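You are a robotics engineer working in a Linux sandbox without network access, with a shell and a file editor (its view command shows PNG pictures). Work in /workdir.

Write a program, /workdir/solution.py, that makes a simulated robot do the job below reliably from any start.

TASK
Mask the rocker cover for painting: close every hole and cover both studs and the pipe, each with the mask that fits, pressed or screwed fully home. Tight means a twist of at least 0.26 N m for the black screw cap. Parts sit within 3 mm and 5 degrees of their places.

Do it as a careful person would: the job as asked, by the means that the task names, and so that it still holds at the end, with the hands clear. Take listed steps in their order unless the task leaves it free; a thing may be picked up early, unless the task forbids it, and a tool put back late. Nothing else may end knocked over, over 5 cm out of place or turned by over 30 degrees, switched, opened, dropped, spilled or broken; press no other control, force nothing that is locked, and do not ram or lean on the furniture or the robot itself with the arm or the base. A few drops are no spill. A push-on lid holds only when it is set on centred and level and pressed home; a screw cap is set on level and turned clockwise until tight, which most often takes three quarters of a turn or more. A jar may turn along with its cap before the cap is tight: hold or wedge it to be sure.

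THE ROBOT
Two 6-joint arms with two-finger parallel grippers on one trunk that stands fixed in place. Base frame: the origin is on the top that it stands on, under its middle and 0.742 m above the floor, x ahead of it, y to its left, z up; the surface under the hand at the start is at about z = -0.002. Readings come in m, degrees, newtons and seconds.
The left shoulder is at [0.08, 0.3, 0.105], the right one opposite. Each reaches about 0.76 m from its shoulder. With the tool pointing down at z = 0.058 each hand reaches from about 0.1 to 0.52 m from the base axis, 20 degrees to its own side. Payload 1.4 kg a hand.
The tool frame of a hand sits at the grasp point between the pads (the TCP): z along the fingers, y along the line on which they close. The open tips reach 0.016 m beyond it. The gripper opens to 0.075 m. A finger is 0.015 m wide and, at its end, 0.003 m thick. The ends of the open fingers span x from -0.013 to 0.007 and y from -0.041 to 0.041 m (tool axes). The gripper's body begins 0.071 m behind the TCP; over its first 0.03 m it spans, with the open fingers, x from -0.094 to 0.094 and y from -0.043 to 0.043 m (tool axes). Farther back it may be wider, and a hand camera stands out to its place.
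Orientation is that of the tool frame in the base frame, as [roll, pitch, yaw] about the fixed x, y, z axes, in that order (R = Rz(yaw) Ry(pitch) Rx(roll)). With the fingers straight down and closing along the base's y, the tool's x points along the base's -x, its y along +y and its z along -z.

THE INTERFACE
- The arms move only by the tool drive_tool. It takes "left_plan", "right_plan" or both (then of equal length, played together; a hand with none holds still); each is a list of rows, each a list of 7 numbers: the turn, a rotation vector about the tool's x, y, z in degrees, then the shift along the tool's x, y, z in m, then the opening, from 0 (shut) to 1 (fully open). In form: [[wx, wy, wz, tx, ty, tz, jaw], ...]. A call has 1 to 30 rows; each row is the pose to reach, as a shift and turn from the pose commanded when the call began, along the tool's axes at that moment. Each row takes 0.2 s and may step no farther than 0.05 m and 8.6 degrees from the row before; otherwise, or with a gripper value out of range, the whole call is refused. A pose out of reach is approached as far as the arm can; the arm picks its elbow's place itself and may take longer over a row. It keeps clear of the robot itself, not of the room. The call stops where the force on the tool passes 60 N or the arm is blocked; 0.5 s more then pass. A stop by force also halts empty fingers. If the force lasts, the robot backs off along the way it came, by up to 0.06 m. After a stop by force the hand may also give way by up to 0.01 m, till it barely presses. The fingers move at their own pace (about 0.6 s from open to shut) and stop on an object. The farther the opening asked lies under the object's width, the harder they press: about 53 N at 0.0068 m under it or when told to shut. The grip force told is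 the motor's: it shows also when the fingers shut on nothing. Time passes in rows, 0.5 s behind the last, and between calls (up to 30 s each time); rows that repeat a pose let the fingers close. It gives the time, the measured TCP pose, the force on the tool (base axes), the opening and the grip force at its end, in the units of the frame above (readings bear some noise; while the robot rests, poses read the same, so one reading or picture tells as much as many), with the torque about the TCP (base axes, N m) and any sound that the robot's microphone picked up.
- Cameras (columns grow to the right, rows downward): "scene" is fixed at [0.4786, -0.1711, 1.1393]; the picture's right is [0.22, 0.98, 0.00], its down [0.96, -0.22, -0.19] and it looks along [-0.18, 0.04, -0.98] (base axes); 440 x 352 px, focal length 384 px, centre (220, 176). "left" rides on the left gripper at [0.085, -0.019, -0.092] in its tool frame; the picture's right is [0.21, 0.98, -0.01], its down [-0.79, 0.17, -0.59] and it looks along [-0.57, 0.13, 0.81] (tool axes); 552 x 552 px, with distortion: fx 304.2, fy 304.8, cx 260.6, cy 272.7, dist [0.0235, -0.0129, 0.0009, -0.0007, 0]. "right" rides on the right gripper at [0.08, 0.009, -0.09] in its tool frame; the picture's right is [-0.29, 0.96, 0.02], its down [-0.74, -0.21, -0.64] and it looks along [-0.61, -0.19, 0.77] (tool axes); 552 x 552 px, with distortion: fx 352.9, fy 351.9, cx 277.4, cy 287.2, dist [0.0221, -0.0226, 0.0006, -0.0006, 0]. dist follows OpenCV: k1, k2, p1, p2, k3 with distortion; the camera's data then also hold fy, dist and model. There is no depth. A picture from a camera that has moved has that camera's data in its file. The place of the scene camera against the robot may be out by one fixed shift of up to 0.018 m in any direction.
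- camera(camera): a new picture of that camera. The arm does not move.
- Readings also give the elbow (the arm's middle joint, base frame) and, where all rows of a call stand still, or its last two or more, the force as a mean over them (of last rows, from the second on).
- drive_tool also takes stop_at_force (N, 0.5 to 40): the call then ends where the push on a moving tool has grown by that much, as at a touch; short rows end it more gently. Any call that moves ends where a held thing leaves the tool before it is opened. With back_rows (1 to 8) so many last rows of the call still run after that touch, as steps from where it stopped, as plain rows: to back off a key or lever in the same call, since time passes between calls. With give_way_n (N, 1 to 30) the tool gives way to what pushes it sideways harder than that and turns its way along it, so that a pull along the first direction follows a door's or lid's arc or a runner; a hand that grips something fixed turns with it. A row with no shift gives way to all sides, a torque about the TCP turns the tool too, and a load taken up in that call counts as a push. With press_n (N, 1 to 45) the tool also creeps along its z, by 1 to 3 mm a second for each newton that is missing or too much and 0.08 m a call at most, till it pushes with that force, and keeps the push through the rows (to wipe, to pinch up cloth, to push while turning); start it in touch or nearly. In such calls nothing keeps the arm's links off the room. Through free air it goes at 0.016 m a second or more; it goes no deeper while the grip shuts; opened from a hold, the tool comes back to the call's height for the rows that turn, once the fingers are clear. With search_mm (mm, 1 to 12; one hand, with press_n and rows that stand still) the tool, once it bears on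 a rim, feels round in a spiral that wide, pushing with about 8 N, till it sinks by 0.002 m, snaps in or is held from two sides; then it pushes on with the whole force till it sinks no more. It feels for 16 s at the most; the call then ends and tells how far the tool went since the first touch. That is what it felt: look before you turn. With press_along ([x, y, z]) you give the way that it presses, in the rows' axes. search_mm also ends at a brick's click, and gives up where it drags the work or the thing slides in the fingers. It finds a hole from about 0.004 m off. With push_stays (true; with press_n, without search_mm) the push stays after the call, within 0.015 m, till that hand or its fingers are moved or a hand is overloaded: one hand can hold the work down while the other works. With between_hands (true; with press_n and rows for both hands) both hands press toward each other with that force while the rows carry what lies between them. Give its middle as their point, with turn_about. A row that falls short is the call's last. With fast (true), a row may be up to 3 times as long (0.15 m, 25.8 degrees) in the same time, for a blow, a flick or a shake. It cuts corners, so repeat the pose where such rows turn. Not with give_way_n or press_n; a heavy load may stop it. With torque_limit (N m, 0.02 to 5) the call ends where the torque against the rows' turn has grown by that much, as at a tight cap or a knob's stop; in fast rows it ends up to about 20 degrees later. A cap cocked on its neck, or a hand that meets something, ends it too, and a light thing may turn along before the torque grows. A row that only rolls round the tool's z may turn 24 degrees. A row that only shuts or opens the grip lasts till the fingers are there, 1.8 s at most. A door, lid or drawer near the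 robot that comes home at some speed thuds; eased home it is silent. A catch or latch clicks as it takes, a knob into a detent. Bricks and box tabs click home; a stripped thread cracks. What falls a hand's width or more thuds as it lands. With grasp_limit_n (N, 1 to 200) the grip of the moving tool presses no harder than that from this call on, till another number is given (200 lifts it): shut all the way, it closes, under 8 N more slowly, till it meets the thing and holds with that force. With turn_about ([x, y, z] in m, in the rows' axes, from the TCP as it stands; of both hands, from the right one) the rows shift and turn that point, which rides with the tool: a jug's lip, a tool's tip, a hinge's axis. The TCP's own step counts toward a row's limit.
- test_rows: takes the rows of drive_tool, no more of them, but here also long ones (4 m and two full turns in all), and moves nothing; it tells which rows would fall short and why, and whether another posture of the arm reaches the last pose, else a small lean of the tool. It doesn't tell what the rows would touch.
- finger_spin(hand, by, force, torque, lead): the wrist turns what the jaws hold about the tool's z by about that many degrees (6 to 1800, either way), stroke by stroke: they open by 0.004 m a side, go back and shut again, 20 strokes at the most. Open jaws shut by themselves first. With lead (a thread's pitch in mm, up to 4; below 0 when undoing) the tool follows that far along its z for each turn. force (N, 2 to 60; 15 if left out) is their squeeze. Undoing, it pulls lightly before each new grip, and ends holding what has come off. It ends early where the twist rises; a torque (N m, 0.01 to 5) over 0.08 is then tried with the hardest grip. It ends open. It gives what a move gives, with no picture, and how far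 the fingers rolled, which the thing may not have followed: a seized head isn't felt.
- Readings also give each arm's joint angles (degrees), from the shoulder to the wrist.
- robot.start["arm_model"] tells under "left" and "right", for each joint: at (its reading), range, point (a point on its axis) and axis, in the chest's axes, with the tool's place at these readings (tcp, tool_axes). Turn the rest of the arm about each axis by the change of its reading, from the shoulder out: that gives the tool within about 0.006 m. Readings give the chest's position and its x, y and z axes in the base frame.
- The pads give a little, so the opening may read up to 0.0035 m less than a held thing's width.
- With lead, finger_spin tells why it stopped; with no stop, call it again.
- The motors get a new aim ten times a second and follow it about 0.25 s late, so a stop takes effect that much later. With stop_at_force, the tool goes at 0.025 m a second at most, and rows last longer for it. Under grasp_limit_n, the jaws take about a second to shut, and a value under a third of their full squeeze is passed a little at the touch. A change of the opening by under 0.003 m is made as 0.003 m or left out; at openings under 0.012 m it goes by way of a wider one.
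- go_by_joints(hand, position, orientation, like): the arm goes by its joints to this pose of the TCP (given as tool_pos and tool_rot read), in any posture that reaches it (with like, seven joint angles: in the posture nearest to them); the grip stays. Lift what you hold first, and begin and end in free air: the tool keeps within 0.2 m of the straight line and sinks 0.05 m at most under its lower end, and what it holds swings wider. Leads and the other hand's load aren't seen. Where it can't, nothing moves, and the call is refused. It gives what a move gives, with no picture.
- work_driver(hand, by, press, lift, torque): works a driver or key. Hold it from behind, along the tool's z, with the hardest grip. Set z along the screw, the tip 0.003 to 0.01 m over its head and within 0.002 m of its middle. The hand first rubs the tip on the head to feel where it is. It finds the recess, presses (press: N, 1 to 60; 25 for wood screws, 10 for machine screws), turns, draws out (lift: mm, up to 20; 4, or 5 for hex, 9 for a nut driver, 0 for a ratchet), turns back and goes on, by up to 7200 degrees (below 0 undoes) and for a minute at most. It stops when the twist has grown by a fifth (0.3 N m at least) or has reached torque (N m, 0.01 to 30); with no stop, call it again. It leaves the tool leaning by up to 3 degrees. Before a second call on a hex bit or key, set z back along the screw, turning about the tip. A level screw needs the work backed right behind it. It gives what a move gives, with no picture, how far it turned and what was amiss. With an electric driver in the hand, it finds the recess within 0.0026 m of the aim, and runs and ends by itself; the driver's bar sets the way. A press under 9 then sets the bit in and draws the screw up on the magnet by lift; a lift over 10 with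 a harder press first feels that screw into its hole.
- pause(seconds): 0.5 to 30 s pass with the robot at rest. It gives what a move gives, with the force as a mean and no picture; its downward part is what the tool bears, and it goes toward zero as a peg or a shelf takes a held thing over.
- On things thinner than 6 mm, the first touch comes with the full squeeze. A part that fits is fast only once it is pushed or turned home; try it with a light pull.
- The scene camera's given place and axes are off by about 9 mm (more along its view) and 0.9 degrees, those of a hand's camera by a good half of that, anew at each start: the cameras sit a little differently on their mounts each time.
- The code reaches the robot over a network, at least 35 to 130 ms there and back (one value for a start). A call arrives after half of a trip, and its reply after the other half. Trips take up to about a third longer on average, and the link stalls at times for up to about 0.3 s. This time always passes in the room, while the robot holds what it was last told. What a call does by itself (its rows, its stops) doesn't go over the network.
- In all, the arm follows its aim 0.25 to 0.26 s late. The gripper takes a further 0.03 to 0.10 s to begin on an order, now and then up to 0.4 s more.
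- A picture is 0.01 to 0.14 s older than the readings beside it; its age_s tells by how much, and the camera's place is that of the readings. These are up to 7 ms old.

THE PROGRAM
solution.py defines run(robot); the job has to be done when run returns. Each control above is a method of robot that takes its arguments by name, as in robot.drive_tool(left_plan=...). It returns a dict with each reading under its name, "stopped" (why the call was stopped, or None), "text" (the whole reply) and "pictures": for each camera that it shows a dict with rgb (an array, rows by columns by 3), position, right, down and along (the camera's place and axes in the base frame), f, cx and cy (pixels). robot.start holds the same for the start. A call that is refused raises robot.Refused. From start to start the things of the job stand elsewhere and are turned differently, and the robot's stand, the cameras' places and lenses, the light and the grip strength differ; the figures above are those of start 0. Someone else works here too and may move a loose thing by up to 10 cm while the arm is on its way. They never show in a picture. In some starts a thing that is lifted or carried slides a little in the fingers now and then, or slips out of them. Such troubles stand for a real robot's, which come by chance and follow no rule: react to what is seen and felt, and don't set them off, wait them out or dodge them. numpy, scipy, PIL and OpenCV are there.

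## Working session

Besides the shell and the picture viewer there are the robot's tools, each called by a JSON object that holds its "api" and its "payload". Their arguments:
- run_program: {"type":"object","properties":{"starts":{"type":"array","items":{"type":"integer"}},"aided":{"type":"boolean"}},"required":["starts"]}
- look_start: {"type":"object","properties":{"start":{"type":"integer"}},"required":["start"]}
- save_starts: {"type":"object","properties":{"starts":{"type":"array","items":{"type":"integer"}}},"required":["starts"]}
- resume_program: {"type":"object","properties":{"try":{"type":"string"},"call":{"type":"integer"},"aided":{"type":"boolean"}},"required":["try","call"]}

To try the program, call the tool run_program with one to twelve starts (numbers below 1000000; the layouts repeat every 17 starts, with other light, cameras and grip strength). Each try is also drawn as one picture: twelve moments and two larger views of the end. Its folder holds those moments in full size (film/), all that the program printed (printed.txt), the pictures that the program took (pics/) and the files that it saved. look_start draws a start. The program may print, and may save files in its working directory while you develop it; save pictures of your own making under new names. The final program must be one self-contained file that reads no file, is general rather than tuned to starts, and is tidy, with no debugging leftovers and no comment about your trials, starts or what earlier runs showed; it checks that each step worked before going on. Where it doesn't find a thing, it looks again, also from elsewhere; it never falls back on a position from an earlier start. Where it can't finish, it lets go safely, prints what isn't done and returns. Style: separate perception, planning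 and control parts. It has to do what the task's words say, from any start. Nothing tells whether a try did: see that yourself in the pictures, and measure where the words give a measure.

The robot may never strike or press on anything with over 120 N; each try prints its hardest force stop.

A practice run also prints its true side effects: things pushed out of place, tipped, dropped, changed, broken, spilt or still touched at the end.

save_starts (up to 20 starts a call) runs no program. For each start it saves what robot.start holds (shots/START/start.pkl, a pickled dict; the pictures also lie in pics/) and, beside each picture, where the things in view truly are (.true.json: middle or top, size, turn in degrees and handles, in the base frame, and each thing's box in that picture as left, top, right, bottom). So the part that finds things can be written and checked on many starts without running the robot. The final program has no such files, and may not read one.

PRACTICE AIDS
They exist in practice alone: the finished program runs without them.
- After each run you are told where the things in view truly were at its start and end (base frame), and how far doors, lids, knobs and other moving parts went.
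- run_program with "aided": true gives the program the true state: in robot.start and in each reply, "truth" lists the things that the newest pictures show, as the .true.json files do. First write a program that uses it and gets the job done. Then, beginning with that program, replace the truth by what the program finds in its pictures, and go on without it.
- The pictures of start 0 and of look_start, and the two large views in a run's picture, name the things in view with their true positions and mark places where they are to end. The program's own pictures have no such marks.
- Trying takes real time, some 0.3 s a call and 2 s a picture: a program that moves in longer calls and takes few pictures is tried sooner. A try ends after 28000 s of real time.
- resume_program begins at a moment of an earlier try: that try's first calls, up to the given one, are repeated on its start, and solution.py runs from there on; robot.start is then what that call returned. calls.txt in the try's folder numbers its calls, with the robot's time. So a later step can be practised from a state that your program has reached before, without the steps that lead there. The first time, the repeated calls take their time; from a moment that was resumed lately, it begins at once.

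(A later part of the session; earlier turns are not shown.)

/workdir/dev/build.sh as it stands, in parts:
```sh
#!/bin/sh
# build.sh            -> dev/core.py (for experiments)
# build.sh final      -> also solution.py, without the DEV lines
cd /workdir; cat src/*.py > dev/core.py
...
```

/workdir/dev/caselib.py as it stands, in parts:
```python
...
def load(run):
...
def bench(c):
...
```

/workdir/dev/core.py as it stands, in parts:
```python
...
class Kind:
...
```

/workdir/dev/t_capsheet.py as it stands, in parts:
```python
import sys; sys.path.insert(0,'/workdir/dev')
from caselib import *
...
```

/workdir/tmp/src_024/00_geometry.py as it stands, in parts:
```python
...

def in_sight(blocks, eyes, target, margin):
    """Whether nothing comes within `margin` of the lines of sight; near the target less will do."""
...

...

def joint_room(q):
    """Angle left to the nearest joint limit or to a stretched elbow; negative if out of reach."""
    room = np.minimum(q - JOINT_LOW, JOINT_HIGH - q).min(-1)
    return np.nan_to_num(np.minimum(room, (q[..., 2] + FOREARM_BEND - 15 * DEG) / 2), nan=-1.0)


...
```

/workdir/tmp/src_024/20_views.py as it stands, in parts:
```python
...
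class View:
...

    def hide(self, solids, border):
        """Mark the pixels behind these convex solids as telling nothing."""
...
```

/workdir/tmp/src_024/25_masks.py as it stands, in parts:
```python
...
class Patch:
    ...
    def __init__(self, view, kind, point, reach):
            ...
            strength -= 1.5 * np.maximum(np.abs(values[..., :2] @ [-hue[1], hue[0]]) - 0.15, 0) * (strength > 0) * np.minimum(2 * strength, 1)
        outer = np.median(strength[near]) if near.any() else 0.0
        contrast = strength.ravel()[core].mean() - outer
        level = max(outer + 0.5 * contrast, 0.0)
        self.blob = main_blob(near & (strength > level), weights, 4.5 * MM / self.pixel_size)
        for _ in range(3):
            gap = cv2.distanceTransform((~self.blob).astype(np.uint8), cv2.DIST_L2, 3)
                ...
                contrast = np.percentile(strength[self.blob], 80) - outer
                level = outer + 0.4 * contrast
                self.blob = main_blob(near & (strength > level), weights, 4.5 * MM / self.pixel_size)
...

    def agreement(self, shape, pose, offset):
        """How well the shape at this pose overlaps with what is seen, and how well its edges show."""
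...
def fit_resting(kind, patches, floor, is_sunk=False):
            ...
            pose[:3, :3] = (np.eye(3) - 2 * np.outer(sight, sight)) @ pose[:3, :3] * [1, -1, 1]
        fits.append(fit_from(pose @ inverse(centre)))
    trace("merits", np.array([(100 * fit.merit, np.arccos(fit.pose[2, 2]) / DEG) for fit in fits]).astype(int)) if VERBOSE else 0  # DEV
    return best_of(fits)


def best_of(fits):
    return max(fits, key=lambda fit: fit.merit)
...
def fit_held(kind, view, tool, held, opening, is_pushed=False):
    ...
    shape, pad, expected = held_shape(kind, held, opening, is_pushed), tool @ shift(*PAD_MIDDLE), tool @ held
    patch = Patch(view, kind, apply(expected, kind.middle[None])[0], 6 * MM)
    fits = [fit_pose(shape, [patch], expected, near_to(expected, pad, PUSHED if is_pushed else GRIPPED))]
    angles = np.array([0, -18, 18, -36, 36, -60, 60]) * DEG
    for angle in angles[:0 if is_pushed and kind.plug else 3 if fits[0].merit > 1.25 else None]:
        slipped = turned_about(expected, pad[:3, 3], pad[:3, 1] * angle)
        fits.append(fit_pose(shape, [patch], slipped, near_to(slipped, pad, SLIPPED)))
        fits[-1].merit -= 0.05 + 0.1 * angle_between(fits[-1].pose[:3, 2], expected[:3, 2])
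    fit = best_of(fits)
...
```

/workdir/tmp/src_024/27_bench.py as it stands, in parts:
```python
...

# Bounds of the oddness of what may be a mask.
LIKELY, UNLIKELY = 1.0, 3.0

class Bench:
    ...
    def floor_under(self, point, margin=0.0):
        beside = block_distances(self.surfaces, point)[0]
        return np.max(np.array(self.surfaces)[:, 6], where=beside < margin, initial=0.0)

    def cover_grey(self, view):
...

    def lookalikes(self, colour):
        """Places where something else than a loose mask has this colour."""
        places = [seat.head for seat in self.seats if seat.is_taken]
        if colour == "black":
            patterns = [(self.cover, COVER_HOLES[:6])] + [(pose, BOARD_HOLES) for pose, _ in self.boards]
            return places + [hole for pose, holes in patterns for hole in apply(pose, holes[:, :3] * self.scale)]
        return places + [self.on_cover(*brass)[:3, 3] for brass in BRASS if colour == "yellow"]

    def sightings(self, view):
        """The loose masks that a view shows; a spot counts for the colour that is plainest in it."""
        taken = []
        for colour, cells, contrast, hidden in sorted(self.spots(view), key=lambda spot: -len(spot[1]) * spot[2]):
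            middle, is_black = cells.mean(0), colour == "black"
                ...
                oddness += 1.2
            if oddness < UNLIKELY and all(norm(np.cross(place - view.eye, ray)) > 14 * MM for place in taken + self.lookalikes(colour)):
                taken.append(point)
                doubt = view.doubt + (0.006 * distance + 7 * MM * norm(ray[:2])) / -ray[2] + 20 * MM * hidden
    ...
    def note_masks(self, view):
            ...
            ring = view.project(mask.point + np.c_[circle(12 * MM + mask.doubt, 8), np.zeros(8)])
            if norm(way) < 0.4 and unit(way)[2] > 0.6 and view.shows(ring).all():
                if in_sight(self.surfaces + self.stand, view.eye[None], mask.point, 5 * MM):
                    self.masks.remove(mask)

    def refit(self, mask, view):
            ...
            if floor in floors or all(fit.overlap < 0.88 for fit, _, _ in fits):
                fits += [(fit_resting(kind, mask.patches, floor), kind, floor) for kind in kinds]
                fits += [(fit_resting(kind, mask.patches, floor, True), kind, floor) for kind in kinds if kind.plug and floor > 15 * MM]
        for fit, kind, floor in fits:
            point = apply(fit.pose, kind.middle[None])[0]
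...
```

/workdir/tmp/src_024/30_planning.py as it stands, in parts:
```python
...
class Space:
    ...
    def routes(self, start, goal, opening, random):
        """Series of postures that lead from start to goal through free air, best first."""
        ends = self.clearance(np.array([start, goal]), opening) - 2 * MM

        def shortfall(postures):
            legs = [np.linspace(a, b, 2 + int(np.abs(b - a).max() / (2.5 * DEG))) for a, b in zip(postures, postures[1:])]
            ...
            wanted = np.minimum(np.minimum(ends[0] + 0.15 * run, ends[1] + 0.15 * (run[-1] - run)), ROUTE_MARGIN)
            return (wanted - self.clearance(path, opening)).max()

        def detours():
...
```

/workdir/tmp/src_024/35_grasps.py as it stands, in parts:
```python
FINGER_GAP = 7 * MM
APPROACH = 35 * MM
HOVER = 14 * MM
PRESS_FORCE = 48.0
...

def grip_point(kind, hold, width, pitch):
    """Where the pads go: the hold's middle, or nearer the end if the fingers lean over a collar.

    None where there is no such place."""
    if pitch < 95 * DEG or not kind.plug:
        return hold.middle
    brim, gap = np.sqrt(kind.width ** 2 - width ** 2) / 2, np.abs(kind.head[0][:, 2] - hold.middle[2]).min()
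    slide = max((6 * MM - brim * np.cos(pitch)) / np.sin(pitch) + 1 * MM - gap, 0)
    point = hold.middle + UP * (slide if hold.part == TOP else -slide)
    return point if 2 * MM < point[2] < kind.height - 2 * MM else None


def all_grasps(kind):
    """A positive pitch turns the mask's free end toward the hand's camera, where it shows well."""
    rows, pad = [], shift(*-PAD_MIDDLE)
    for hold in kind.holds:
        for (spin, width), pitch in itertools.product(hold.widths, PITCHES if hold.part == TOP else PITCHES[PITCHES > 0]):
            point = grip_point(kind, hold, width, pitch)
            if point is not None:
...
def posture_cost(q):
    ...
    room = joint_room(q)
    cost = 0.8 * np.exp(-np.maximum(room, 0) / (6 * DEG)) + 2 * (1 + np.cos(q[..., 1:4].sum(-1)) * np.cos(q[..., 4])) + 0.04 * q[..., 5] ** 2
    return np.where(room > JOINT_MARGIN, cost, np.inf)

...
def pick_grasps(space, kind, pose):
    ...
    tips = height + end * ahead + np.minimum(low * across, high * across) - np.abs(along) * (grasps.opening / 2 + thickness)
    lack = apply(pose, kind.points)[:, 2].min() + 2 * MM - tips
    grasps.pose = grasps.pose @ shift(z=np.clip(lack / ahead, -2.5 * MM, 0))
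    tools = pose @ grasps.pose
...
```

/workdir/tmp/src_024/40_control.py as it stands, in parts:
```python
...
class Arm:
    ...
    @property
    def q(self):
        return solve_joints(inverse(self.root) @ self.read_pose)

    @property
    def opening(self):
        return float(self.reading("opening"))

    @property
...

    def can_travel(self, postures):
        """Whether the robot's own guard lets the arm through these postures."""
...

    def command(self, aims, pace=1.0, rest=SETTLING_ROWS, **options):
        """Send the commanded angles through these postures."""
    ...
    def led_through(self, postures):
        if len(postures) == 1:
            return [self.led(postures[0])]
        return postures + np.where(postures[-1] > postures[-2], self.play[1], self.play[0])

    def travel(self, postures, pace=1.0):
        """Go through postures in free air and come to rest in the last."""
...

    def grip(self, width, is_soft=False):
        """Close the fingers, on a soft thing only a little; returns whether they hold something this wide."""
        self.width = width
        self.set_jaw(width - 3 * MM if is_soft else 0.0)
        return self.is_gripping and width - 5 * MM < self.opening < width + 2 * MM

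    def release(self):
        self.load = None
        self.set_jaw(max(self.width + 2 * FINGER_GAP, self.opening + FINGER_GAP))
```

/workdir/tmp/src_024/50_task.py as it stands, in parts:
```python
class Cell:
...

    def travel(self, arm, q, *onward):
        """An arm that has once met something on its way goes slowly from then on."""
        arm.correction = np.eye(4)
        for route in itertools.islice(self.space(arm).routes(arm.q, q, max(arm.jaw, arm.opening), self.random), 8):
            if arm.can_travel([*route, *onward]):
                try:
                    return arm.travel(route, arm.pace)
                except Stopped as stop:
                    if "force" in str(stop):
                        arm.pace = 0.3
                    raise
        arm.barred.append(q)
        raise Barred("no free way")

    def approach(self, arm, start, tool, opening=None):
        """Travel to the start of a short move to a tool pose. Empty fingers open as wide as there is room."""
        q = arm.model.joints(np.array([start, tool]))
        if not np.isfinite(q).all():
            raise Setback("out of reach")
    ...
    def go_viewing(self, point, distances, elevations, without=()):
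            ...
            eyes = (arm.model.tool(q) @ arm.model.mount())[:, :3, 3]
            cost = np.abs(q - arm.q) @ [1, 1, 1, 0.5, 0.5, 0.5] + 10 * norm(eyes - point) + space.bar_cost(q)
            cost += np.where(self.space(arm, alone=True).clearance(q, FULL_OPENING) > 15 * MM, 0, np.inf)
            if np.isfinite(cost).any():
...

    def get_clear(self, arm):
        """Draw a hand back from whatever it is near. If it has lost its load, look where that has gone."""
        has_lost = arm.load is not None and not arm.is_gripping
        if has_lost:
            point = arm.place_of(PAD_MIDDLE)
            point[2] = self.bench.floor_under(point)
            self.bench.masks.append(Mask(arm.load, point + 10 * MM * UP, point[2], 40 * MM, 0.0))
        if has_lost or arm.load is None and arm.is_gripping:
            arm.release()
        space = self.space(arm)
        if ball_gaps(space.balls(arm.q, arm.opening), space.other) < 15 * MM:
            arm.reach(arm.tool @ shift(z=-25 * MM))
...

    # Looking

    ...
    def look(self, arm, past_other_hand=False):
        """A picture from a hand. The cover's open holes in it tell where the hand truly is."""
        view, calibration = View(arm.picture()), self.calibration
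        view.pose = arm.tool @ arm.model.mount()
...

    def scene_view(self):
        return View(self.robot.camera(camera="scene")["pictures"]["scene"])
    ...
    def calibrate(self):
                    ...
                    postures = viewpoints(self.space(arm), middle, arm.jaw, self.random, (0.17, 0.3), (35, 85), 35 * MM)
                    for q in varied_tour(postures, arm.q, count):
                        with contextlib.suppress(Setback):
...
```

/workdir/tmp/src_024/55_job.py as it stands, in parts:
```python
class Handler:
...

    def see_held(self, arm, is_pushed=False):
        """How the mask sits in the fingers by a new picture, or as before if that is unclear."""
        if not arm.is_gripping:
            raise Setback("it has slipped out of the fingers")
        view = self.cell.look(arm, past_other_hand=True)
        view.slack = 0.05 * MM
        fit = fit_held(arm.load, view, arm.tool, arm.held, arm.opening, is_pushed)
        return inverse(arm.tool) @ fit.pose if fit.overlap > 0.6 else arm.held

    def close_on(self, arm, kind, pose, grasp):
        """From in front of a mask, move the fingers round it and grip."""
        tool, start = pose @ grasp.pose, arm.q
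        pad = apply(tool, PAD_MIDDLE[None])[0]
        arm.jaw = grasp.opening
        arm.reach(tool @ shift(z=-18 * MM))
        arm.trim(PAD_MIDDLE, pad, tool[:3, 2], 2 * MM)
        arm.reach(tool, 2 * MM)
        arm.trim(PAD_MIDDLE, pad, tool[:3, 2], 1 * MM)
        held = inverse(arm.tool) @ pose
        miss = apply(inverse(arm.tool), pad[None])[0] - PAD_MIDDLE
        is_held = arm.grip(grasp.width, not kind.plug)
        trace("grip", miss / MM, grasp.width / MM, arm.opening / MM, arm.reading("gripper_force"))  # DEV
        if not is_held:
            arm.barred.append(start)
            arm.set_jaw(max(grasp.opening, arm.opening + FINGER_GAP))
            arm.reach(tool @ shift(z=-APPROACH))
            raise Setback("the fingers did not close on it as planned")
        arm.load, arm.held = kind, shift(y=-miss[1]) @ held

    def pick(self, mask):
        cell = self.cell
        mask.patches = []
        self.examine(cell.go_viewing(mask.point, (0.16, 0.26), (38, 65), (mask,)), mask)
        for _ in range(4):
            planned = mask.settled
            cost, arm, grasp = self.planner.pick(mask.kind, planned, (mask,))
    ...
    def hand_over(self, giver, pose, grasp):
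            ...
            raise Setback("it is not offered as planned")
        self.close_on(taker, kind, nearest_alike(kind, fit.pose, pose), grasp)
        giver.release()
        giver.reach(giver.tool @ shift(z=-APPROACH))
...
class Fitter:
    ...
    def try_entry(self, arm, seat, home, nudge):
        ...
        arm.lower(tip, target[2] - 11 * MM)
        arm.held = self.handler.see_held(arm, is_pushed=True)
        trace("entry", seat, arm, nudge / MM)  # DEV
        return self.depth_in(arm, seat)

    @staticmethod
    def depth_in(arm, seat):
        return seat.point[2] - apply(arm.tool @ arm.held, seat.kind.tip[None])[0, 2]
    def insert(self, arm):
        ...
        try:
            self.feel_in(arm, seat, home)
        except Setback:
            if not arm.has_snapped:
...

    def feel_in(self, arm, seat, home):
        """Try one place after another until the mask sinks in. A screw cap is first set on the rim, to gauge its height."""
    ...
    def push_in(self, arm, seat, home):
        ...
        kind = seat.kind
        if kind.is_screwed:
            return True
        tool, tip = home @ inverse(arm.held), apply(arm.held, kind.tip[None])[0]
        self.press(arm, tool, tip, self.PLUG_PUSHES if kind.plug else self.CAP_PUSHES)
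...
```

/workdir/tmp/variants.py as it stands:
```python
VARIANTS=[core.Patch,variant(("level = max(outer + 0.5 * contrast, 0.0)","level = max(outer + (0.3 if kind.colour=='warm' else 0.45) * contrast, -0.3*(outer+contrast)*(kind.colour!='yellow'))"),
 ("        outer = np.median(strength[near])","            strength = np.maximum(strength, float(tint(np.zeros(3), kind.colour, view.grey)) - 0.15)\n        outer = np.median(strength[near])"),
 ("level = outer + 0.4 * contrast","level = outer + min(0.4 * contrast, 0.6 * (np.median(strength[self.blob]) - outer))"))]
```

View /workdir/tmp/a.png

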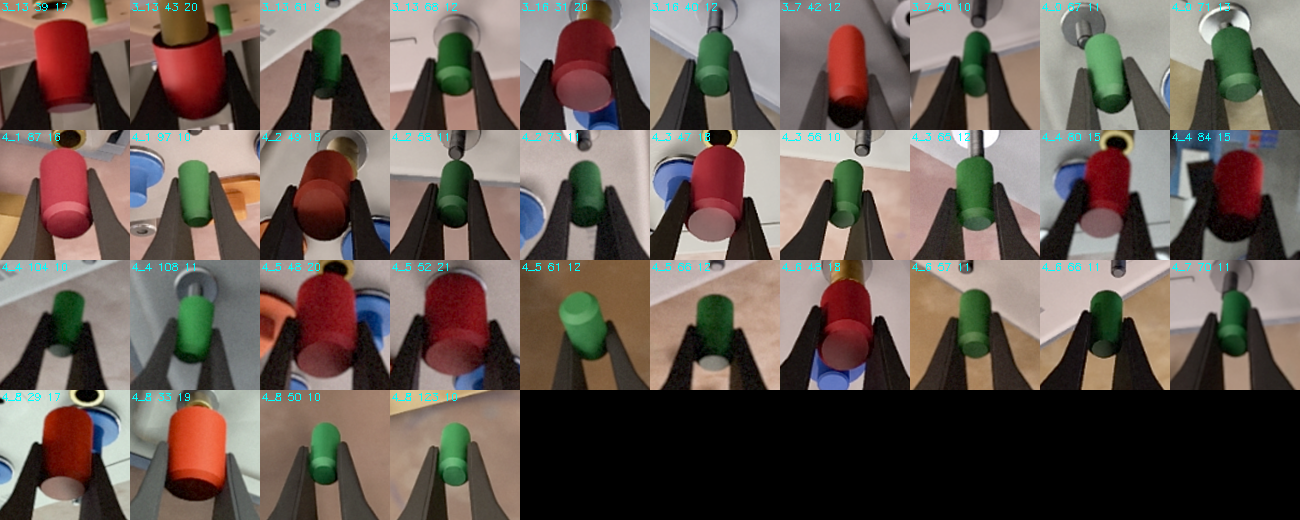

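```bash
cd /workdir && diff -rq src tmp/src_024; cat > tmp/e1.py <<'E'
import sys; sys.path.insert(0,'/workdir/dev')
from ed import *
G='/workdir/src/00_geometry.py'
sub(G,'''def joint_room(q):
    """Angle left to the nearest joint limit or to a stretched elbow; negative if out of reach."""
    room = np.minimum(q - JOINT_LOW, JOINT_HIGH - q).min(-1)
    return np.nan_to_num(np.minimum(room, (q[..., 2] + FOREARM_BEND - 15 * DEG) / 2), nan=-1.0)
''','''def wrist_radius(q):
    """How far the wrist lies ahead of the arm's upright axis."""
    slopes = np.cumsum(q[..., 1:4], -1) + [0, FOREARM_BEND, 0]
    return SHOULDER_OFFSET + np.sin(slopes) @ [UPPER_ARM, FOREARM, WRIST]


def joint_room(q):
    """Angle left to a joint's limit, a stretched elbow or a wrist over the root; negative if out of reach."""
    room = np.minimum(np.minimum(q - JOINT_LOW, JOINT_HIGH - q).min(-1), (wrist_radius(q) - 40 * MM) / UPPER_ARM)
    return np.nan_to_num(np.minimum(room, (q[..., 2] + FOREARM_BEND - 15 * DEG) / 2), nan=-1.0)


def reading_doubt(q):
    """How much farther than usual the tool may lie from its reading, which is poor near singular postures."""
    steadiness = np.cos(q[..., 4]) / np.maximum(np.abs(np.cos(q[..., 1:4].sum(-1))), np.cos(q[..., 4]))
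    return 22 * MM * np.clip(1 - wrist_radius(q) * steadiness / 0.14, 0, 1)
''')
P='/workdir/src/30_planning.py'
sub(P,'''        ends = self.clearance(np.array([start, goal]), opening) - 2 * MM
''','''        ends = self.clearance(np.array([start, goal]), opening) - 2 * MM
        innermost = min(wrist_radius(start), wrist_radius(goal), 80 * MM) - 20 * MM
''')
sub(P,'''            return (wanted - self.clearance(path, opening)).max()
''','''            return (wanted - self.clearance(path, opening)).max() if wrist_radius(path).min() > innermost else np.inf
''')
GR='/workdir/src/35_grasps.py'
between(GR,'def grip_point(','def all_grasps(','''def grip_point(kind, hold, width, pitch):
    """Where the pads go: the hold's middle, or nearer the end so that the fingers clear a collar.

    None where there is no such place."""
    if not kind.plug:
        return hold.middle
    brim = np.sqrt(kind.width ** 2 - width ** 2) / 2
    if pitch < 95 * DEG:
        extent = 5 * MM * abs(np.sin(pitch)) + 6 * MM * np.cos(pitch)
    else:
        extent = (6 * MM - brim * np.cos(pitch)) / np.sin(pitch)
    lack = extent - np.abs(kind.head[0][:, 2] - hold.middle[2]).min()
    room = (kind.height - hold.middle[2] if hold.part == TOP else hold.middle[2]) - 2 * MM
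    slide = max(min(lack + COLLAR_GAP, room - 1.5 * MM), lack + 1 * MM, 0)
    return hold.middle + UP * (slide if hold.part == TOP else -slide) if slide <= max(room, 0) else None


''')
sub(GR,'FINGER_GAP = 7 * MM\n','FINGER_GAP = 7 * MM\nCOLLAR_GAP = 4 * MM\n')
sub(GR,'''    cost = 0.8 * np.exp(-np.maximum(room, 0) / (6 * DEG)) + 2 * (1 + np.cos(q[..., 1:4].sum(-1)) * np.cos(q[..., 4])) + 0.04 * q[..., 5] ** 2
''','''    lean = 1 + np.cos(q[..., 1:4].sum(-1)) * np.cos(q[..., 4])
    cost = 0.8 * np.exp(-np.maximum(room, 0) / (6 * DEG)) + 2 * lean + 0.04 * q[..., 5] ** 2 + reading_doubt(q) / (3 * MM)
''')
sub(GR,'''    lack = apply(pose, kind.points)[:, 2].min() + 2 * MM - tips
''','''    points = apply(pose, kind.points)
    lack = max(points[:, 2].min(), top_under(space.blocks, points.mean(0), -5 * MM)) + 2 * MM - tips
''')
sub(G,'''def in_sight(''','''def top_under(blocks, point, margin):
    """Height of the highest block within `margin` beside a point."""
    return np.max(np.array(blocks)[:, 6], where=block_distances(blocks, point)[0] < margin, initial=0.0)


def in_sight(''')
B='/workdir/src/27_bench.py'
sub(B,'''        beside = block_distances(self.surfaces, point)[0]
        return np.max(np.array(self.surfaces)[:, 6], where=beside < margin, initial=0.0)
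''','''        return top_under(self.surfaces, point, margin)
''')
between(B,'    def lookalikes(','    def sightings(','''    def lookalikes(self, colour):
        """Places where a hole or a fitting has this colour."""
        if colour == "black":
            patterns = [(self.cover, COVER_HOLES[:6])] + [(pose, BOARD_HOLES) for pose, _ in self.boards]
            return [hole for pose, holes in patterns for hole in apply(pose, holes[:, :3] * self.scale)]
        return [self.on_cover(*brass)[:3, 3] for brass in BRASS if colour == "yellow"]

''')
sub(B,'''        taken = []
        for colour, cells''','''        taken = [seat.head for seat in self.seats if seat.is_taken]
        for colour, cells''')
sub(B,'''            if oddness < UNLIKELY and all(norm(np.cross(place - view.eye, ray)) > 14 * MM for place in taken + self.lookalikes(colour)):
''','''            oddness += 1.5 * view.lines_up(point, self.lookalikes(colour))
            if oddness < UNLIKELY and not view.lines_up(point, taken):
''')
sub(B,'''            if norm(way) < 0.4 and unit(way)[2] > 0.6 and view.shows(ring).all():
                if in_sight(self.surfaces + self.stand, view.eye[None], mask.point, 5 * MM):
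                    self.masks.remove(mask)
''','''            is_plain = norm(way) < 0.4 and unit(way)[2] > 0.6 and view.shows(ring).all()
            if is_plain and mask.oddness >= 0 and in_sight(self.surfaces + self.stand, view.eye[None], mask.point, 5 * MM):
                self.masks.remove(mask)
''')
sub(B,'''                fits += [(fit_resting(kind, mask.patches, floor), kind, floor) for kind in kinds]
                fits += [(fit_resting(kind, mask.patches, floor, True), kind, floor) for kind in kinds if kind.plug and floor > 15 * MM]
''','''                fits += [(fit, kind, floor) for kind in kinds for fit in resting_fits(kind, mask.patches, floor)]
''')
sub(B,'''# Bounds of the oddness of what may be a mask.
''','''# Bounds of the oddness of what may be a mask; below zero it is known to be there.
''')
V='/workdir/src/20_views.py'
sub(V,'''    def hide(self''','''    def lines_up(self, point, places):
        """Whether one of the places lies about on the line of sight to a point."""
        return any(norm(np.cross(place - self.eye, unit(point - self.eye))) < 14 * MM for place in places)

    def hide(self''')
M='/workdir/src/25_masks.py'
sub(M,'''        outer = np.median(strength[near])''','''            strength = np.maximum(strength, float(tint(np.zeros(3), kind.colour, view.grey)) - 0.15)
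        outer = np.median(strength[near])''')
sub(M,'''        contrast = strength.ravel()[core].mean() - outer
        level = max(outer + 0.5 * contrast, 0.0)
''','''        contrast = strength.ravel()[core].mean() - outer
        least = 0.0 if kind.colour == "yellow" else -0.3 * (outer + contrast)
        level = max(outer + (0.3 if kind.colour == "warm" else 0.45) * contrast, least)
''')
sub(M,"level = outer + 0.4 * contrast","level = outer + min(0.4 * contrast, 0.6 * (np.median(strength[self.blob]) - outer))")
sub(M,'''    def agreement(self''','''    def allow_sheen(self, face, pose):
        """Count a flat face as one that may show pale."""
        self.likeness = np.maximum(self.likeness, np.float32(0.5) * self.drawn([face], pose, 0.0))

    def agreement(self''')
sub(M,'''        fits.append(fit_from(pose @ inverse(centre)))
''','''        fits.append(fit_from(pose @ inverse(centre)))
    if kind.is_keyed:
        fits.append(fit_from(best_of(fits).pose @ turn("z", np.pi)))
''')
sub(M,'''def best_of(fits):''','''def resting_fits(kind, patches, floor):
    """A fit for each way to rest at this floor: on it, in a hole, or with its collar in a wide hole."""
    yield fit_resting(kind, patches, floor)
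    if kind.plug and floor > 15 * MM:
        yield fit_resting(kind, patches, floor, True)
        if kind.width < 2 * BOARD_HOLES[0, 3]:
            yield fit_resting(kind, patches, floor - 12 * MM, True)


def best_of(fits):''')
sub(M,'''    fits = [fit_pose(shape, [patch], expected, near_to(expected, pad, PUSHED if is_pushed else GRIPPED))]
''','''    patch.allow_sheen(kind.points[kind.points[:, 2] == kind.height], expected)
    fits = [fit_pose(shape, [patch], expected, near_to(expected, pad, PUSHED if is_pushed else GRIPPED))]
''')
sub(M,"fits[-1].merit -= 0.05 + 0.1 * angle_between","fits[-1].merit -= 0.05 + 0.2 * angle_between")
C='/workdir/src/40_control.py'
sub(C,'''    def q(self):
        return solve_joints(inverse(self.root) @ self.read_pose)
''','''    def q(self):
        """The joints' angles; the tool's pose tells them more finely, where it leaves no doubt."""
        side = INWARD[self.hand]
        angles = (np.delete(self.reading("joint angles"), 2) - [0, 0, 0, 0, 90, 0]) * [side, 1, 1, 1, side, side] * DEG
        solved = solve_joints(inverse(self.root) @ self.read_pose)
        return solved if np.abs(solved - angles).max() < 0.5 * DEG else angles
''')
between(C,'    def can_travel(','    def command(','''    def can_travel(self, postures, onward):
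        """Whether the robot's own guard lets the arm through these postures, and on to the further ones."""
        rows = self.steps(self.led_through(postures), 1.0)
        rows = rows[::-1][::1 + len(rows) // 28][::-1] + [self.led_through([postures[-1], q])[-1] for q in onward]
        text = self.note(self.robot.test_rows(**self.plan(rows)))["text"]
        if "would meet" in text: trace("test", text[text.index("(") + 1:][:75])  # DEV
        return "would meet" not in text

''')
sub(C,'''        if len(postures) == 1:
            return [self.led(postures[0])]
''','''        """Commanded angles for a series of postures. Before a single move the play is taken up, to keep it straight."""
        if len(postures) == 1:
            return self.led(postures[0]) - np.outer([0.9, 0.0], postures[0] - self.q)
''')
between(C,'    def grip(self','    def release(','''    def grip(self, width, is_soft=False):
        """Close the fingers; returns whether they may hold something this wide.

        A soft thing hardly resists, so they close on it in two steps and only part of the way."""
        self.width = width
        if not is_soft:
            self.set_jaw(0.0)
            return self.is_gripping and width - 5 * MM < self.opening < width + 2 * MM
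        for opening in (width + 0.5 * MM, 0.72 * width):
            with contextlib.suppress(Stopped):
                self.set_jaw(opening)
        return self.opening < width + 2 * MM

''')
T='/workdir/src/50_task.py'
between(T,'    def travel(self','    def approach(','''    def travel(self, arm, q, *onward):
        """An arm that has once met something on its way goes slowly from then on."""
        arm.correction = np.eye(4)
        routes = self.space(arm).routes(arm.q, q, max(arm.jaw, arm.opening), self.random)
        route = next((route for route in itertools.islice(routes, 8) if arm.can_travel(route, onward)), None)
        if route is None:
            arm.barred.append(q)
            raise Barred("no free way")
        try:
            arm.travel(route, arm.pace)
        except Stopped as stop:
            if "force" in str(stop):
                arm.pace = 0.3
            if "held thing" not in str(stop):
                arm.barred.append(q)
            raise

''')
sub(T,"+ 10 * norm(eyes - point) + space.bar_cost(q)","+ 10 * norm(eyes - point)\n            cost += space.bar_cost(q) + reading_doubt(q) / (1.5 * MM)")
between(T,'    def get_clear(','    # Looking','''    def get_clear(self, arm):
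        """Draw a hand back from whatever it is near."""
        if arm.load is None and arm.is_gripping:
            arm.release()
        space = self.space(arm)
        if ball_gaps(space.balls(arm.q, arm.opening), space.other) < 15 * MM:
            arm.reach(arm.tool @ shift(z=-25 * MM))
        elif space.clearance(arm.q[None], arm.opening) < 8 * MM:
            arm.rise(APPROACH)

''')
between(T,'        view, calibration = View(arm.picture()), self.calibration','    def scene_view(','''        view, calibration, doubt = View(arm.picture()), self.calibration, reading_doubt(arm.q)
        view.pose, view.doubt = arm.tool @ arm.model.mount(), view.doubt + doubt
        for each in [arm] if past_other_hand else self.arms:
            self.hide_arm(view, each, 3)
        rims, holes = find_rims(view), calibration.holes
        if len(rims):
            centres, suits = rims_on_levels(view, rims, holes)
            misses = np.where(suits, norm(centres - holes[:, :3]), np.inf)
            pairing = np.where(misses.min(0) < 7 * MM + doubt, misses.argmin(0), -1)
            sights = sight_holes(view, rims, holes, pairing, pose_spread(1.2 + doubt / (2 * MM), 0.25))
            if np.isfinite(sights).any():
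                if doubt < 1 * MM:
                    calibration.add_view(arm.hand, arm.q, arm.aim - arm.q, view, sights)
                    calibration.fit_arm(arm.hand)
                arm.correction = inverse(arm.model.tool(arm.q, arm.aim - arm.q)) @ view.pose @ inverse(arm.model.mount())
                view.slack = 0.3 * MM
        return self.take_in(arm.hand, view, rims)

''')
sub(T,"for q in varied_tour(postures, arm.q, count):","for q in varied_tour(postures[reading_doubt(postures) == 0], arm.q, count):")
J='/workdir/src/55_job.py'
between(J,'    def see_held(','        held = inverse(arm.tool) @ pose','''    def see_held(self, arm, is_pushed=False):
        """How the mask sits in the fingers by a new picture, or as before if that is unclear.

        A soft cap may give too little to be felt; it counts as held while it is seen there."""
        view = self.cell.look(arm, past_other_hand=True)
        view.slack = 0.05 * MM
        fit = fit_held(arm.load, view, arm.tool, arm.held, arm.opening, is_pushed)
        if not arm.is_gripping and (arm.load.plug or fit.overlap < 0.6):
            self.note_loss(arm)
            raise Setback("it has slipped out of the fingers")
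        return inverse(arm.tool) @ fit.pose if fit.overlap > 0.6 else arm.held

    def note_loss(self, arm):
        """Open the empty fingers, and look where their mask has gone."""
        point = arm.place_of(PAD_MIDDLE)
        point[2] = self.bench.floor_under(point)
        self.bench.masks.append(Mask(arm.load, point + 10 * MM * UP, point[2], 40 * MM, 0.0))
        arm.release()
        self.cell.get_clear(arm)
        self.cell.look(arm)
        self.cell.look_over_scene()

    def close_on(self, arm, kind, pose, grasp):
        """From in front of a mask, move the fingers round it, again if one of them catches, and grip."""
        tool, start = pose @ grasp.pose, arm.q
        pad = apply(tool, PAD_MIDDLE[None])[0]
        arm.jaw = grasp.opening
        for _ in range(2):
            arm.reach(tool @ shift(z=-18 * MM))
            arm.trim(PAD_MIDDLE, pad, tool[:3, 2], 2 * MM)
            arm.reach(tool, 2 * MM)
            if norm(arm.place_of(PAD_MIDDLE) - pad) < 6 * MM:
                break
        arm.trim(PAD_MIDDLE, pad, tool[:3, 2], 1 * MM)
''')
sub(J,'''        patch = Patch(view, kind, apply(expected, kind.middle[None])[0], 6 * MM)
        shape = held_shape(kind, giver.held, giver.opening)
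        fit = fit_pose(shape, [patch], expected, near_to(expected, expected @ shift(*kind.middle), pose_spread(2, 1.5)))
''','''        doubt = 2 * MM + (reading_doubt(giver.q) + reading_doubt(taker.q)) / 2
        patch = Patch(view, kind, apply(expected, kind.middle[None])[0], 3 * doubt)
        shape, spread = held_shape(kind, giver.held, giver.opening), pose_spread(doubt / MM, 1.5)
        fit = fit_pose(shape, [patch], expected, near_to(expected, expected @ shift(*kind.middle), spread))
''')
sub(J,'''        self.close_on(taker, kind, nearest_alike(kind, fit.pose, pose), grasp)
''','''        self.close_on(taker, kind, nearest_alike(kind, fit.pose, pose), replace(grasp, opening=grasp.opening + FINGER_GAP))
''')
sub(J,'''        arm.held = self.handler.see_held(arm, is_pushed=True)
        trace("entry"''','''        held = self.handler.see_held(arm, is_pushed=True)
        arm.held = arm.held if kind.is_screwed else held
        trace("entry"''')
sub(J,'''            self.feel_in(arm, seat, home)
''','''            (self.set_on if seat.kind.is_screwed else self.feel_in)(arm, seat, home)
''')
between(J,'    def feel_in(','    @staticmethod\n    def settle_depth','''    def set_on(self, arm, seat, home):
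        """A screw cap sinks only a little into its neck, so it is first set on the rim to gauge its height."""
        axis, rim = arm.held[:3, 2], np.inf
        for nudge in np.r_[[(0, 4 * MM)], self.SEARCH]:
            depth = self.try_entry(arm, seat, home, nudge)
            if depth > rim + 2.3 * MM:
                return
            rim = min(rim, depth)
            self.draw_back(arm, 5 * MM, axis)
        raise Setback("it does not find its seat")

    def feel_in(self, arm, seat, home):
        """Try one place after another until the mask sinks in."""
        axis, enough = arm.held[:3, 2], (3.0 if seat.kind.plug else 6.5) * MM
        for nudge in self.SEARCH:
            depth = self.try_entry(arm, seat, home, nudge)
            if not arm.has_snapped and depth < enough:
                self.settle_depth(arm, depth)
                enough = 2.5 * MM
            elif self.push_in(arm, seat, home):
                return
            self.draw_back(arm, max(depth, 0) + 4 * MM, axis)
        raise Setback("it does not find its seat")

    def draw_back(self, arm, height, axis):
        """Lift the mask off its seat, and see that it still has this axis in the fingers."""
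        arm.rise(height)
        held = self.handler.see_held(arm)
        if angle_between(axis, held[:3, 2]) > 10 * DEG:
            arm.held = held
            raise Setback("it has turned in the fingers")

''')
sub(J,'''        if kind.is_screwed:
            return True
        tool, tip = home''','''        tool, tip = home''')
E
python3 tmp/e1.py && cp dev/core.py tmp/core_024.py && sh dev/build.sh && cat dev/ed.py && grep -n -A12 "def close_on" src/55_job.py | tail -3 && grep -n -A3 "tool\[:3, 2\], 1 \* MM" src/55_job.py
```

```text
Traceback (most recent call last):
  File "/workdir/tmp/e1.py", line 4, in <module>
    sub(G,'''def joint_room(q):
    ~~~^^^^^^^^^^^^^^^^^^^^^^^^
  File "/workdir/dev/ed.py", line 2, in sub
    path='/workdir/'+path; s=open(path).read()
                             ~~~~^^^^^^
FileNotFoundError: [Errno 2] No such file or directory: '/workdir//workdir/src/00_geometry.py'
```

```bash
cd /workdir && sed -i "s#='/workdir/src/#='src/#" tmp/e1.py && python3 tmp/e1.py && cp dev/core.py tmp/core_024.py && sh dev/build.sh && grep -n -A3 "tool\[:3, 2\], 1 \* MM" src/55_job.py && (python3 dev/refit.py 024_0,024_5,024_4 held > tmp/o1.txt & python3 dev/refit.py 024_0,024_8,024_6 examine > tmp/o2.txt; wait; grep -v black tmp/o1.txt | cut -c1-150 | tail -30; cut -c1-150 tmp/o2.txt | tail -40)
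```

```text
50:        arm.trim(PAD_MIDDLE, pad, tool[:3, 2], 1 * MM)
51-        held = inverse(arm.tool) @ pose
52-        miss = apply(inverse(arm.tool), pad[None])[0] - PAD_MIDDLE
53-        is_held = arm.grip(grasp.width, not kind.plug)
024_4 81 held red tilt 24/54 ov 0.95/0.99 [ 2.2  2.6 -7.6]
024_4 82 held red tilt 16/78 ov 0.98/1.00 [ 1.9  2.3 -2.1]
024_4 83 held red tilt 23/78 ov 0.97/1.11 [ 2.5  2.3 -3.8]
024_4 84 held red tilt 150/50 ov 0.98/1.13 [-1.4 -4.3  0.6]
024_4 86 held red tilt 161/90 ov 0.00/0.68 [-15.3 -95.4 124.7]
024_4 92 held red tilt 33/45 ov 0.92/0.96 [ 0.5  2.5 -0.2]
024_4 105 held green tilt 2/30 ov 0.94/1.06 [-1.7 -0.  -2.8]
024_4 106 held green tilt 2/29 ov 0.95/1.06 [-1.7 -0.2 -2.3]
024_4 107 held green tilt 3/29 ov 0.97/1.09 [-1.8 -0.9 -1.1]
024_4 108 held green tilt 1/28 ov 0.96/1.08 [-1.7 -1.1 -1.5]
024_4 109 held green tilt 2/28 ov 0.96/1.09 [-2.  -1.  -1.1]
024_4 110 held green tilt 1/28 ov 0.93/1.06 [-2.2 -1.1 -0.7]
024_4 111 held green tilt 1/28 ov 0.94/1.07 [-1.7 -1.2 -1.1]
024_4 112 held green tilt 1/26 ov 0.95/1.09 [-1.7 -0.3 -1.4]
024_4 113 held green tilt 1/26 ov 0.97/1.11 [-2.  -1.6 -0.2]
024_4 114 held green tilt 1/26 ov 0.97/1.09 [-1.7 -1.  -0.8]
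024_4 115 held green tilt 1/26 ov 0.96/1.08 [-1.8 -2.1  0.6]
024_4 116 held green tilt 0/26 ov 0.95/1.07 [-1.6 -1.2 -0.7]
024_4 117 held green tilt 0/26 ov 0.95/1.08 [-1.9 -1.3 -0.9]
024_4 118 held green tilt 1/27 ov 0.96/1.08 [-2.5 -0.7 -1.2]
024_4 119 held green tilt 1/27 ov 0.96/1.09 [-1.1 -0.6 -1.1]
024_4 120 held green tilt 1/25 ov 0.93/1.06 [-2.1 -0.8 -1.6]
024_4 121 held green tilt 1/25 ov 0.92/1.05 [-1.9 -0.6 -1.4]
024_4 136 held yellow tilt 105/99 ov 0.97/1.15 [ 1.7  5.4 -1.7]
held blue bung 41 median [-0.51  0.45 -1.13  0.2   0.95  1.28] mad [1.6 1.3 2.  1.2]
held orange sensor mask 13 median [-1.41 -0.83 -0.6   0.03  0.97  1.31] mad [1.9 1.2 1.8 1.4]
held red pipe cap 20 median [-0.02  1.09 -0.4   0.22  0.97  1.21] mad [1.9 2.  1.4 1.9]
held green stud cap 53 median [-1.73 -0.44 -0.6  -0.48  0.95  1.13] mad [1.2 0.9 0.9 1.7]
held yellow bung 84 median [-0.91 -0.14 -1.07 -0.13  0.96  1.19] mad [1.8 1.7 1.1 1.1]
cpu 61
024_0 32 examine blue tilt 8/0 ov 0.95/1.60 [-0.  -1.6  1.8]
60 nothing
024_8 0 examine black tilt 111/0 ov 0.21/0.22 [442.7 115.9   4.5]
024_8 103 examine yellow tilt 28/41 ov 0.99/1.33 [3.1 0.3 1.6]
024_8 104 examine yellow tilt 31/40 ov 0.93/1.37 [15.5  7.5 14.8]
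024_8 105 examine yellow tilt 37/40 ov 0.95/1.37 [8.9 7.3 7.1]
024_8 106 examine yellow tilt 36/40 ov 0.96/1.36 [3.2 7.3 6.6]
92 nothing
examine black screw cap 7 median [3.35 0.43 0.57 2.5  0.94 1.53] mad [1.9 0.7 1.2 0.8]
examine blue bung 42 median [ 1.31 -1.9   1.27  0.34  0.96  1.51] mad [1.9 1.6 0.7 0.2]
examine orange sensor mask 23 median [-2.05 -1.63  0.27 -0.32  0.98  1.59] mad [1.2 1.1 0.9 0.6]
examine red pipe cap 26 median [-2.01 -1.34  1.06  0.25  0.99  1.47] mad [1.1 1.1 0.5 0.2]
examine green stud cap 22 median [-0.91  0.1   0.12  0.27  0.95  1.56] mad [4.1 1.2 0.5 0.2]
examine yellow bung 34 median [ 0.86 -0.4  -0.73 -0.45  0.97  1.48] mad [3.2 2.1 2.1 2.3]
cpu 115
```

```bash
cd /workdir && python3 dev/refit.py 024_4 held 79 80 81 82 84 92 103 104 105 107 112 121 -v | cut -c1-200; grep -E "#(7[89]|8[0-7]|10[2-6]|12[0-3]) " -A1 runs/024_start4/trace.txt | cut -c1-130
```

```text
    merits [118   1 114   0 110  10 114   0 110  10 102  10  68  68  69  71]
024_4 79 held red tilt 1/0 ov 0.97/1.19 [0.5 1.2 2.5]
    merits [120   1 114   1 109  10 107   9 108  11 106   9  82  61  71  67]
024_4 80 held red tilt 1/0 ov 0.95/1.20 [-1.7  2.   0.5]
    merits [90  2 87  7 99 24 70 10 89 40 91 36 45 57 92 54]
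024_4 81 held red tilt 24/54 ov 0.95/0.99 [ 2.2  2.6 -7.6]
    merits [97  5 99 16 98 21 87 12 96 26 64 33 10 60 88 67]
024_4 82 held red tilt 16/78 ov 0.98/1.00 [ 1.9  2.3 -2.1]
    merits [112 150 107 150 104 159 106 141  79 172  92 111  88 146  78  92]
024_4 84 held red tilt 150/50 ov 0.98/1.13 [-1.4 -4.3  0.6]
    merits [ 94  42  88  42  76  63  96  32  78  80  94  24  78 103  48  11]
024_4 92 held red tilt 33/45 ov 0.92/0.96 [ 0.5  2.5 -0.2]
    merits [107   0 103   0  97  13  93  11  90  32  75  28  20  61  79  60]
024_4 103 held green tilt 0/0 ov 0.93/1.08 [0.8 1.4 1.3]
    merits [110   1 107   0 100  12  95  14  99  28  91  19  20  61  78  60]
024_4 104 held green tilt 1/0 ov 0.92/1.10 [-1.1  1.6 -0.2]
    merits [105   1 101   5 101   3  99  20  68  39  97  32  80  64  85  49]
024_4 105 held green tilt 2/30 ov 0.94/1.06 [-1.7 -0.  -2.8]
    merits [108   2 102  15 101   1 100  29  69  40 101  31  80  61  92  50]
024_4 107 held green tilt 3/29 ov 0.97/1.09 [-1.8 -0.9 -1.1]
    merits [108   0 103  12 102   1 100  26  62  40 101  28  79  64  91  46]
024_4 112 held green tilt 1/26 ov 0.95/1.09 [-1.7 -0.3 -1.4]
    merits [105   0 100  11 100   8  99  25  61  40  99  27  76  64  89  49]
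024_4 121 held green tilt 1/25 ov 0.92/1.05 [-1.9 -0.6 -1.4]
cpu 2
[486 t590] examine #78 red [351.0 232.2 36.0] tilt 1 ov 0.98/1.54 20.6
[490 t599] grip [0.1 -0.9 -0.7] 19.6 15.3 5.3
[492 t601] held #79 red tilt 1 ov 0.94/1.15 [-0.1 0.1 0.4 0.1 0.4 -0.1]
[495 t604] held #80 red tilt 54 ov 0.90/0.95 [3.8 -0.9 9.9 -0.7 -54.1 -0.2]
[499 t610] held #81 red tilt 24 ov 0.94/1.04 [2.1 0.5 1.7 -1.4 -23.6 -0.1]
[502 t613] held #82 red tilt 22 ov 0.96/1.01 [5.6 0.2 -1.4 -0.4 -21.7 -0.5]
[502 t613] SETBACK red pipe cap it can't be brought over a seat ['advance', 'insert', 'bring_over']
[503 t613] held #83 red tilt 23 ov 0.96/1.09 [0.3 0.1 -0.1 -0.0 -0.7 -0.3]
[508 t624] handover [246.7 -53.0 112.2] [-42 -6 130 12 51 49] [42 -36 145 15 -25 -20] 30
[509 t624] held #84 red tilt 150 ov 0.95/1.11 [-0.0 -0.2 0.2 0.1 -0.3 -1.4]
[510 t624] offered #85 red tilt 150 ov 0.94/1.19 [0.4 2.3 -1.3]
[513 t630] grip [-0.6 0.7 0.5] 19.6 21.4 27.8
--
[518 t640] held #86 red tilt 81 ov 0.00/0.25 [1.3 -0.1 1.7 0.1 -62.2 0.1]
[525 t656] handover [265.0 124.1 111.1] [50 16 125 -21 -31 98] [28 4 152 68 67 -62] 30
--
[533 t665] examine #87 red [271.6 62.5 14.7] tilt 14 ov 0.99/1.26 0
[533 t665] plan left -0.786 0 33.6 10 [-57 3 124 42 -1 76]
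--
[627 t799] examine #102 green [332.2 200.3 32.6] tilt 0 ov 0.95/1.53 20.6
[634 t809] grip [0.9 0.7 -1.5] 12.2 10.4 7
[636 t810] held #103 green tilt 1 ov 0.90/1.06 [0.4 0.1 0.5 0.0 0.0 -0.1]
[641 t817] held #104 green tilt 30 ov 0.95/1.00 [2.8 0.4 2.2 -0.7 -29.6 0.2]
[644 t822] held #105 green tilt 2 ov 0.94/1.06 [-0.0 -0.2 0.0 -0.1 1.7 -0.1]
[651 t829] held #106 green tilt 2 ov 0.95/1.06 [0.0 0.0 -0.7 0.1 0.6 0.0]
[651 t829] entry [0.0 0.0] [-0.3 -0.9 -1.3] 6.4 true 0.074 29
--
[713 t895] held #120 green tilt 1 ov 0.93/1.06 [-0.0 -0.0 -0.1 0.1 0.1 0.0]
[713 t895] entry [-2.0 0.0] [0.6 1.9 -6.6] 3.8 true 0.068 25
--
[717 t901] held #121 green tilt 1 ov 0.92/1.05 [0.0 0.0 -0.0 0.0 -0.1 0.0]
[721 t906] seated #122 green tilt 5 ov 0.98/1.29 [0.2 -1.6 1.8]
[726 t914] seated #123 green tilt 2 ov 0.96/1.23 [-0.4 -0.5 1.8]
[731] press 13/0.36 20/-0.68/snap
```

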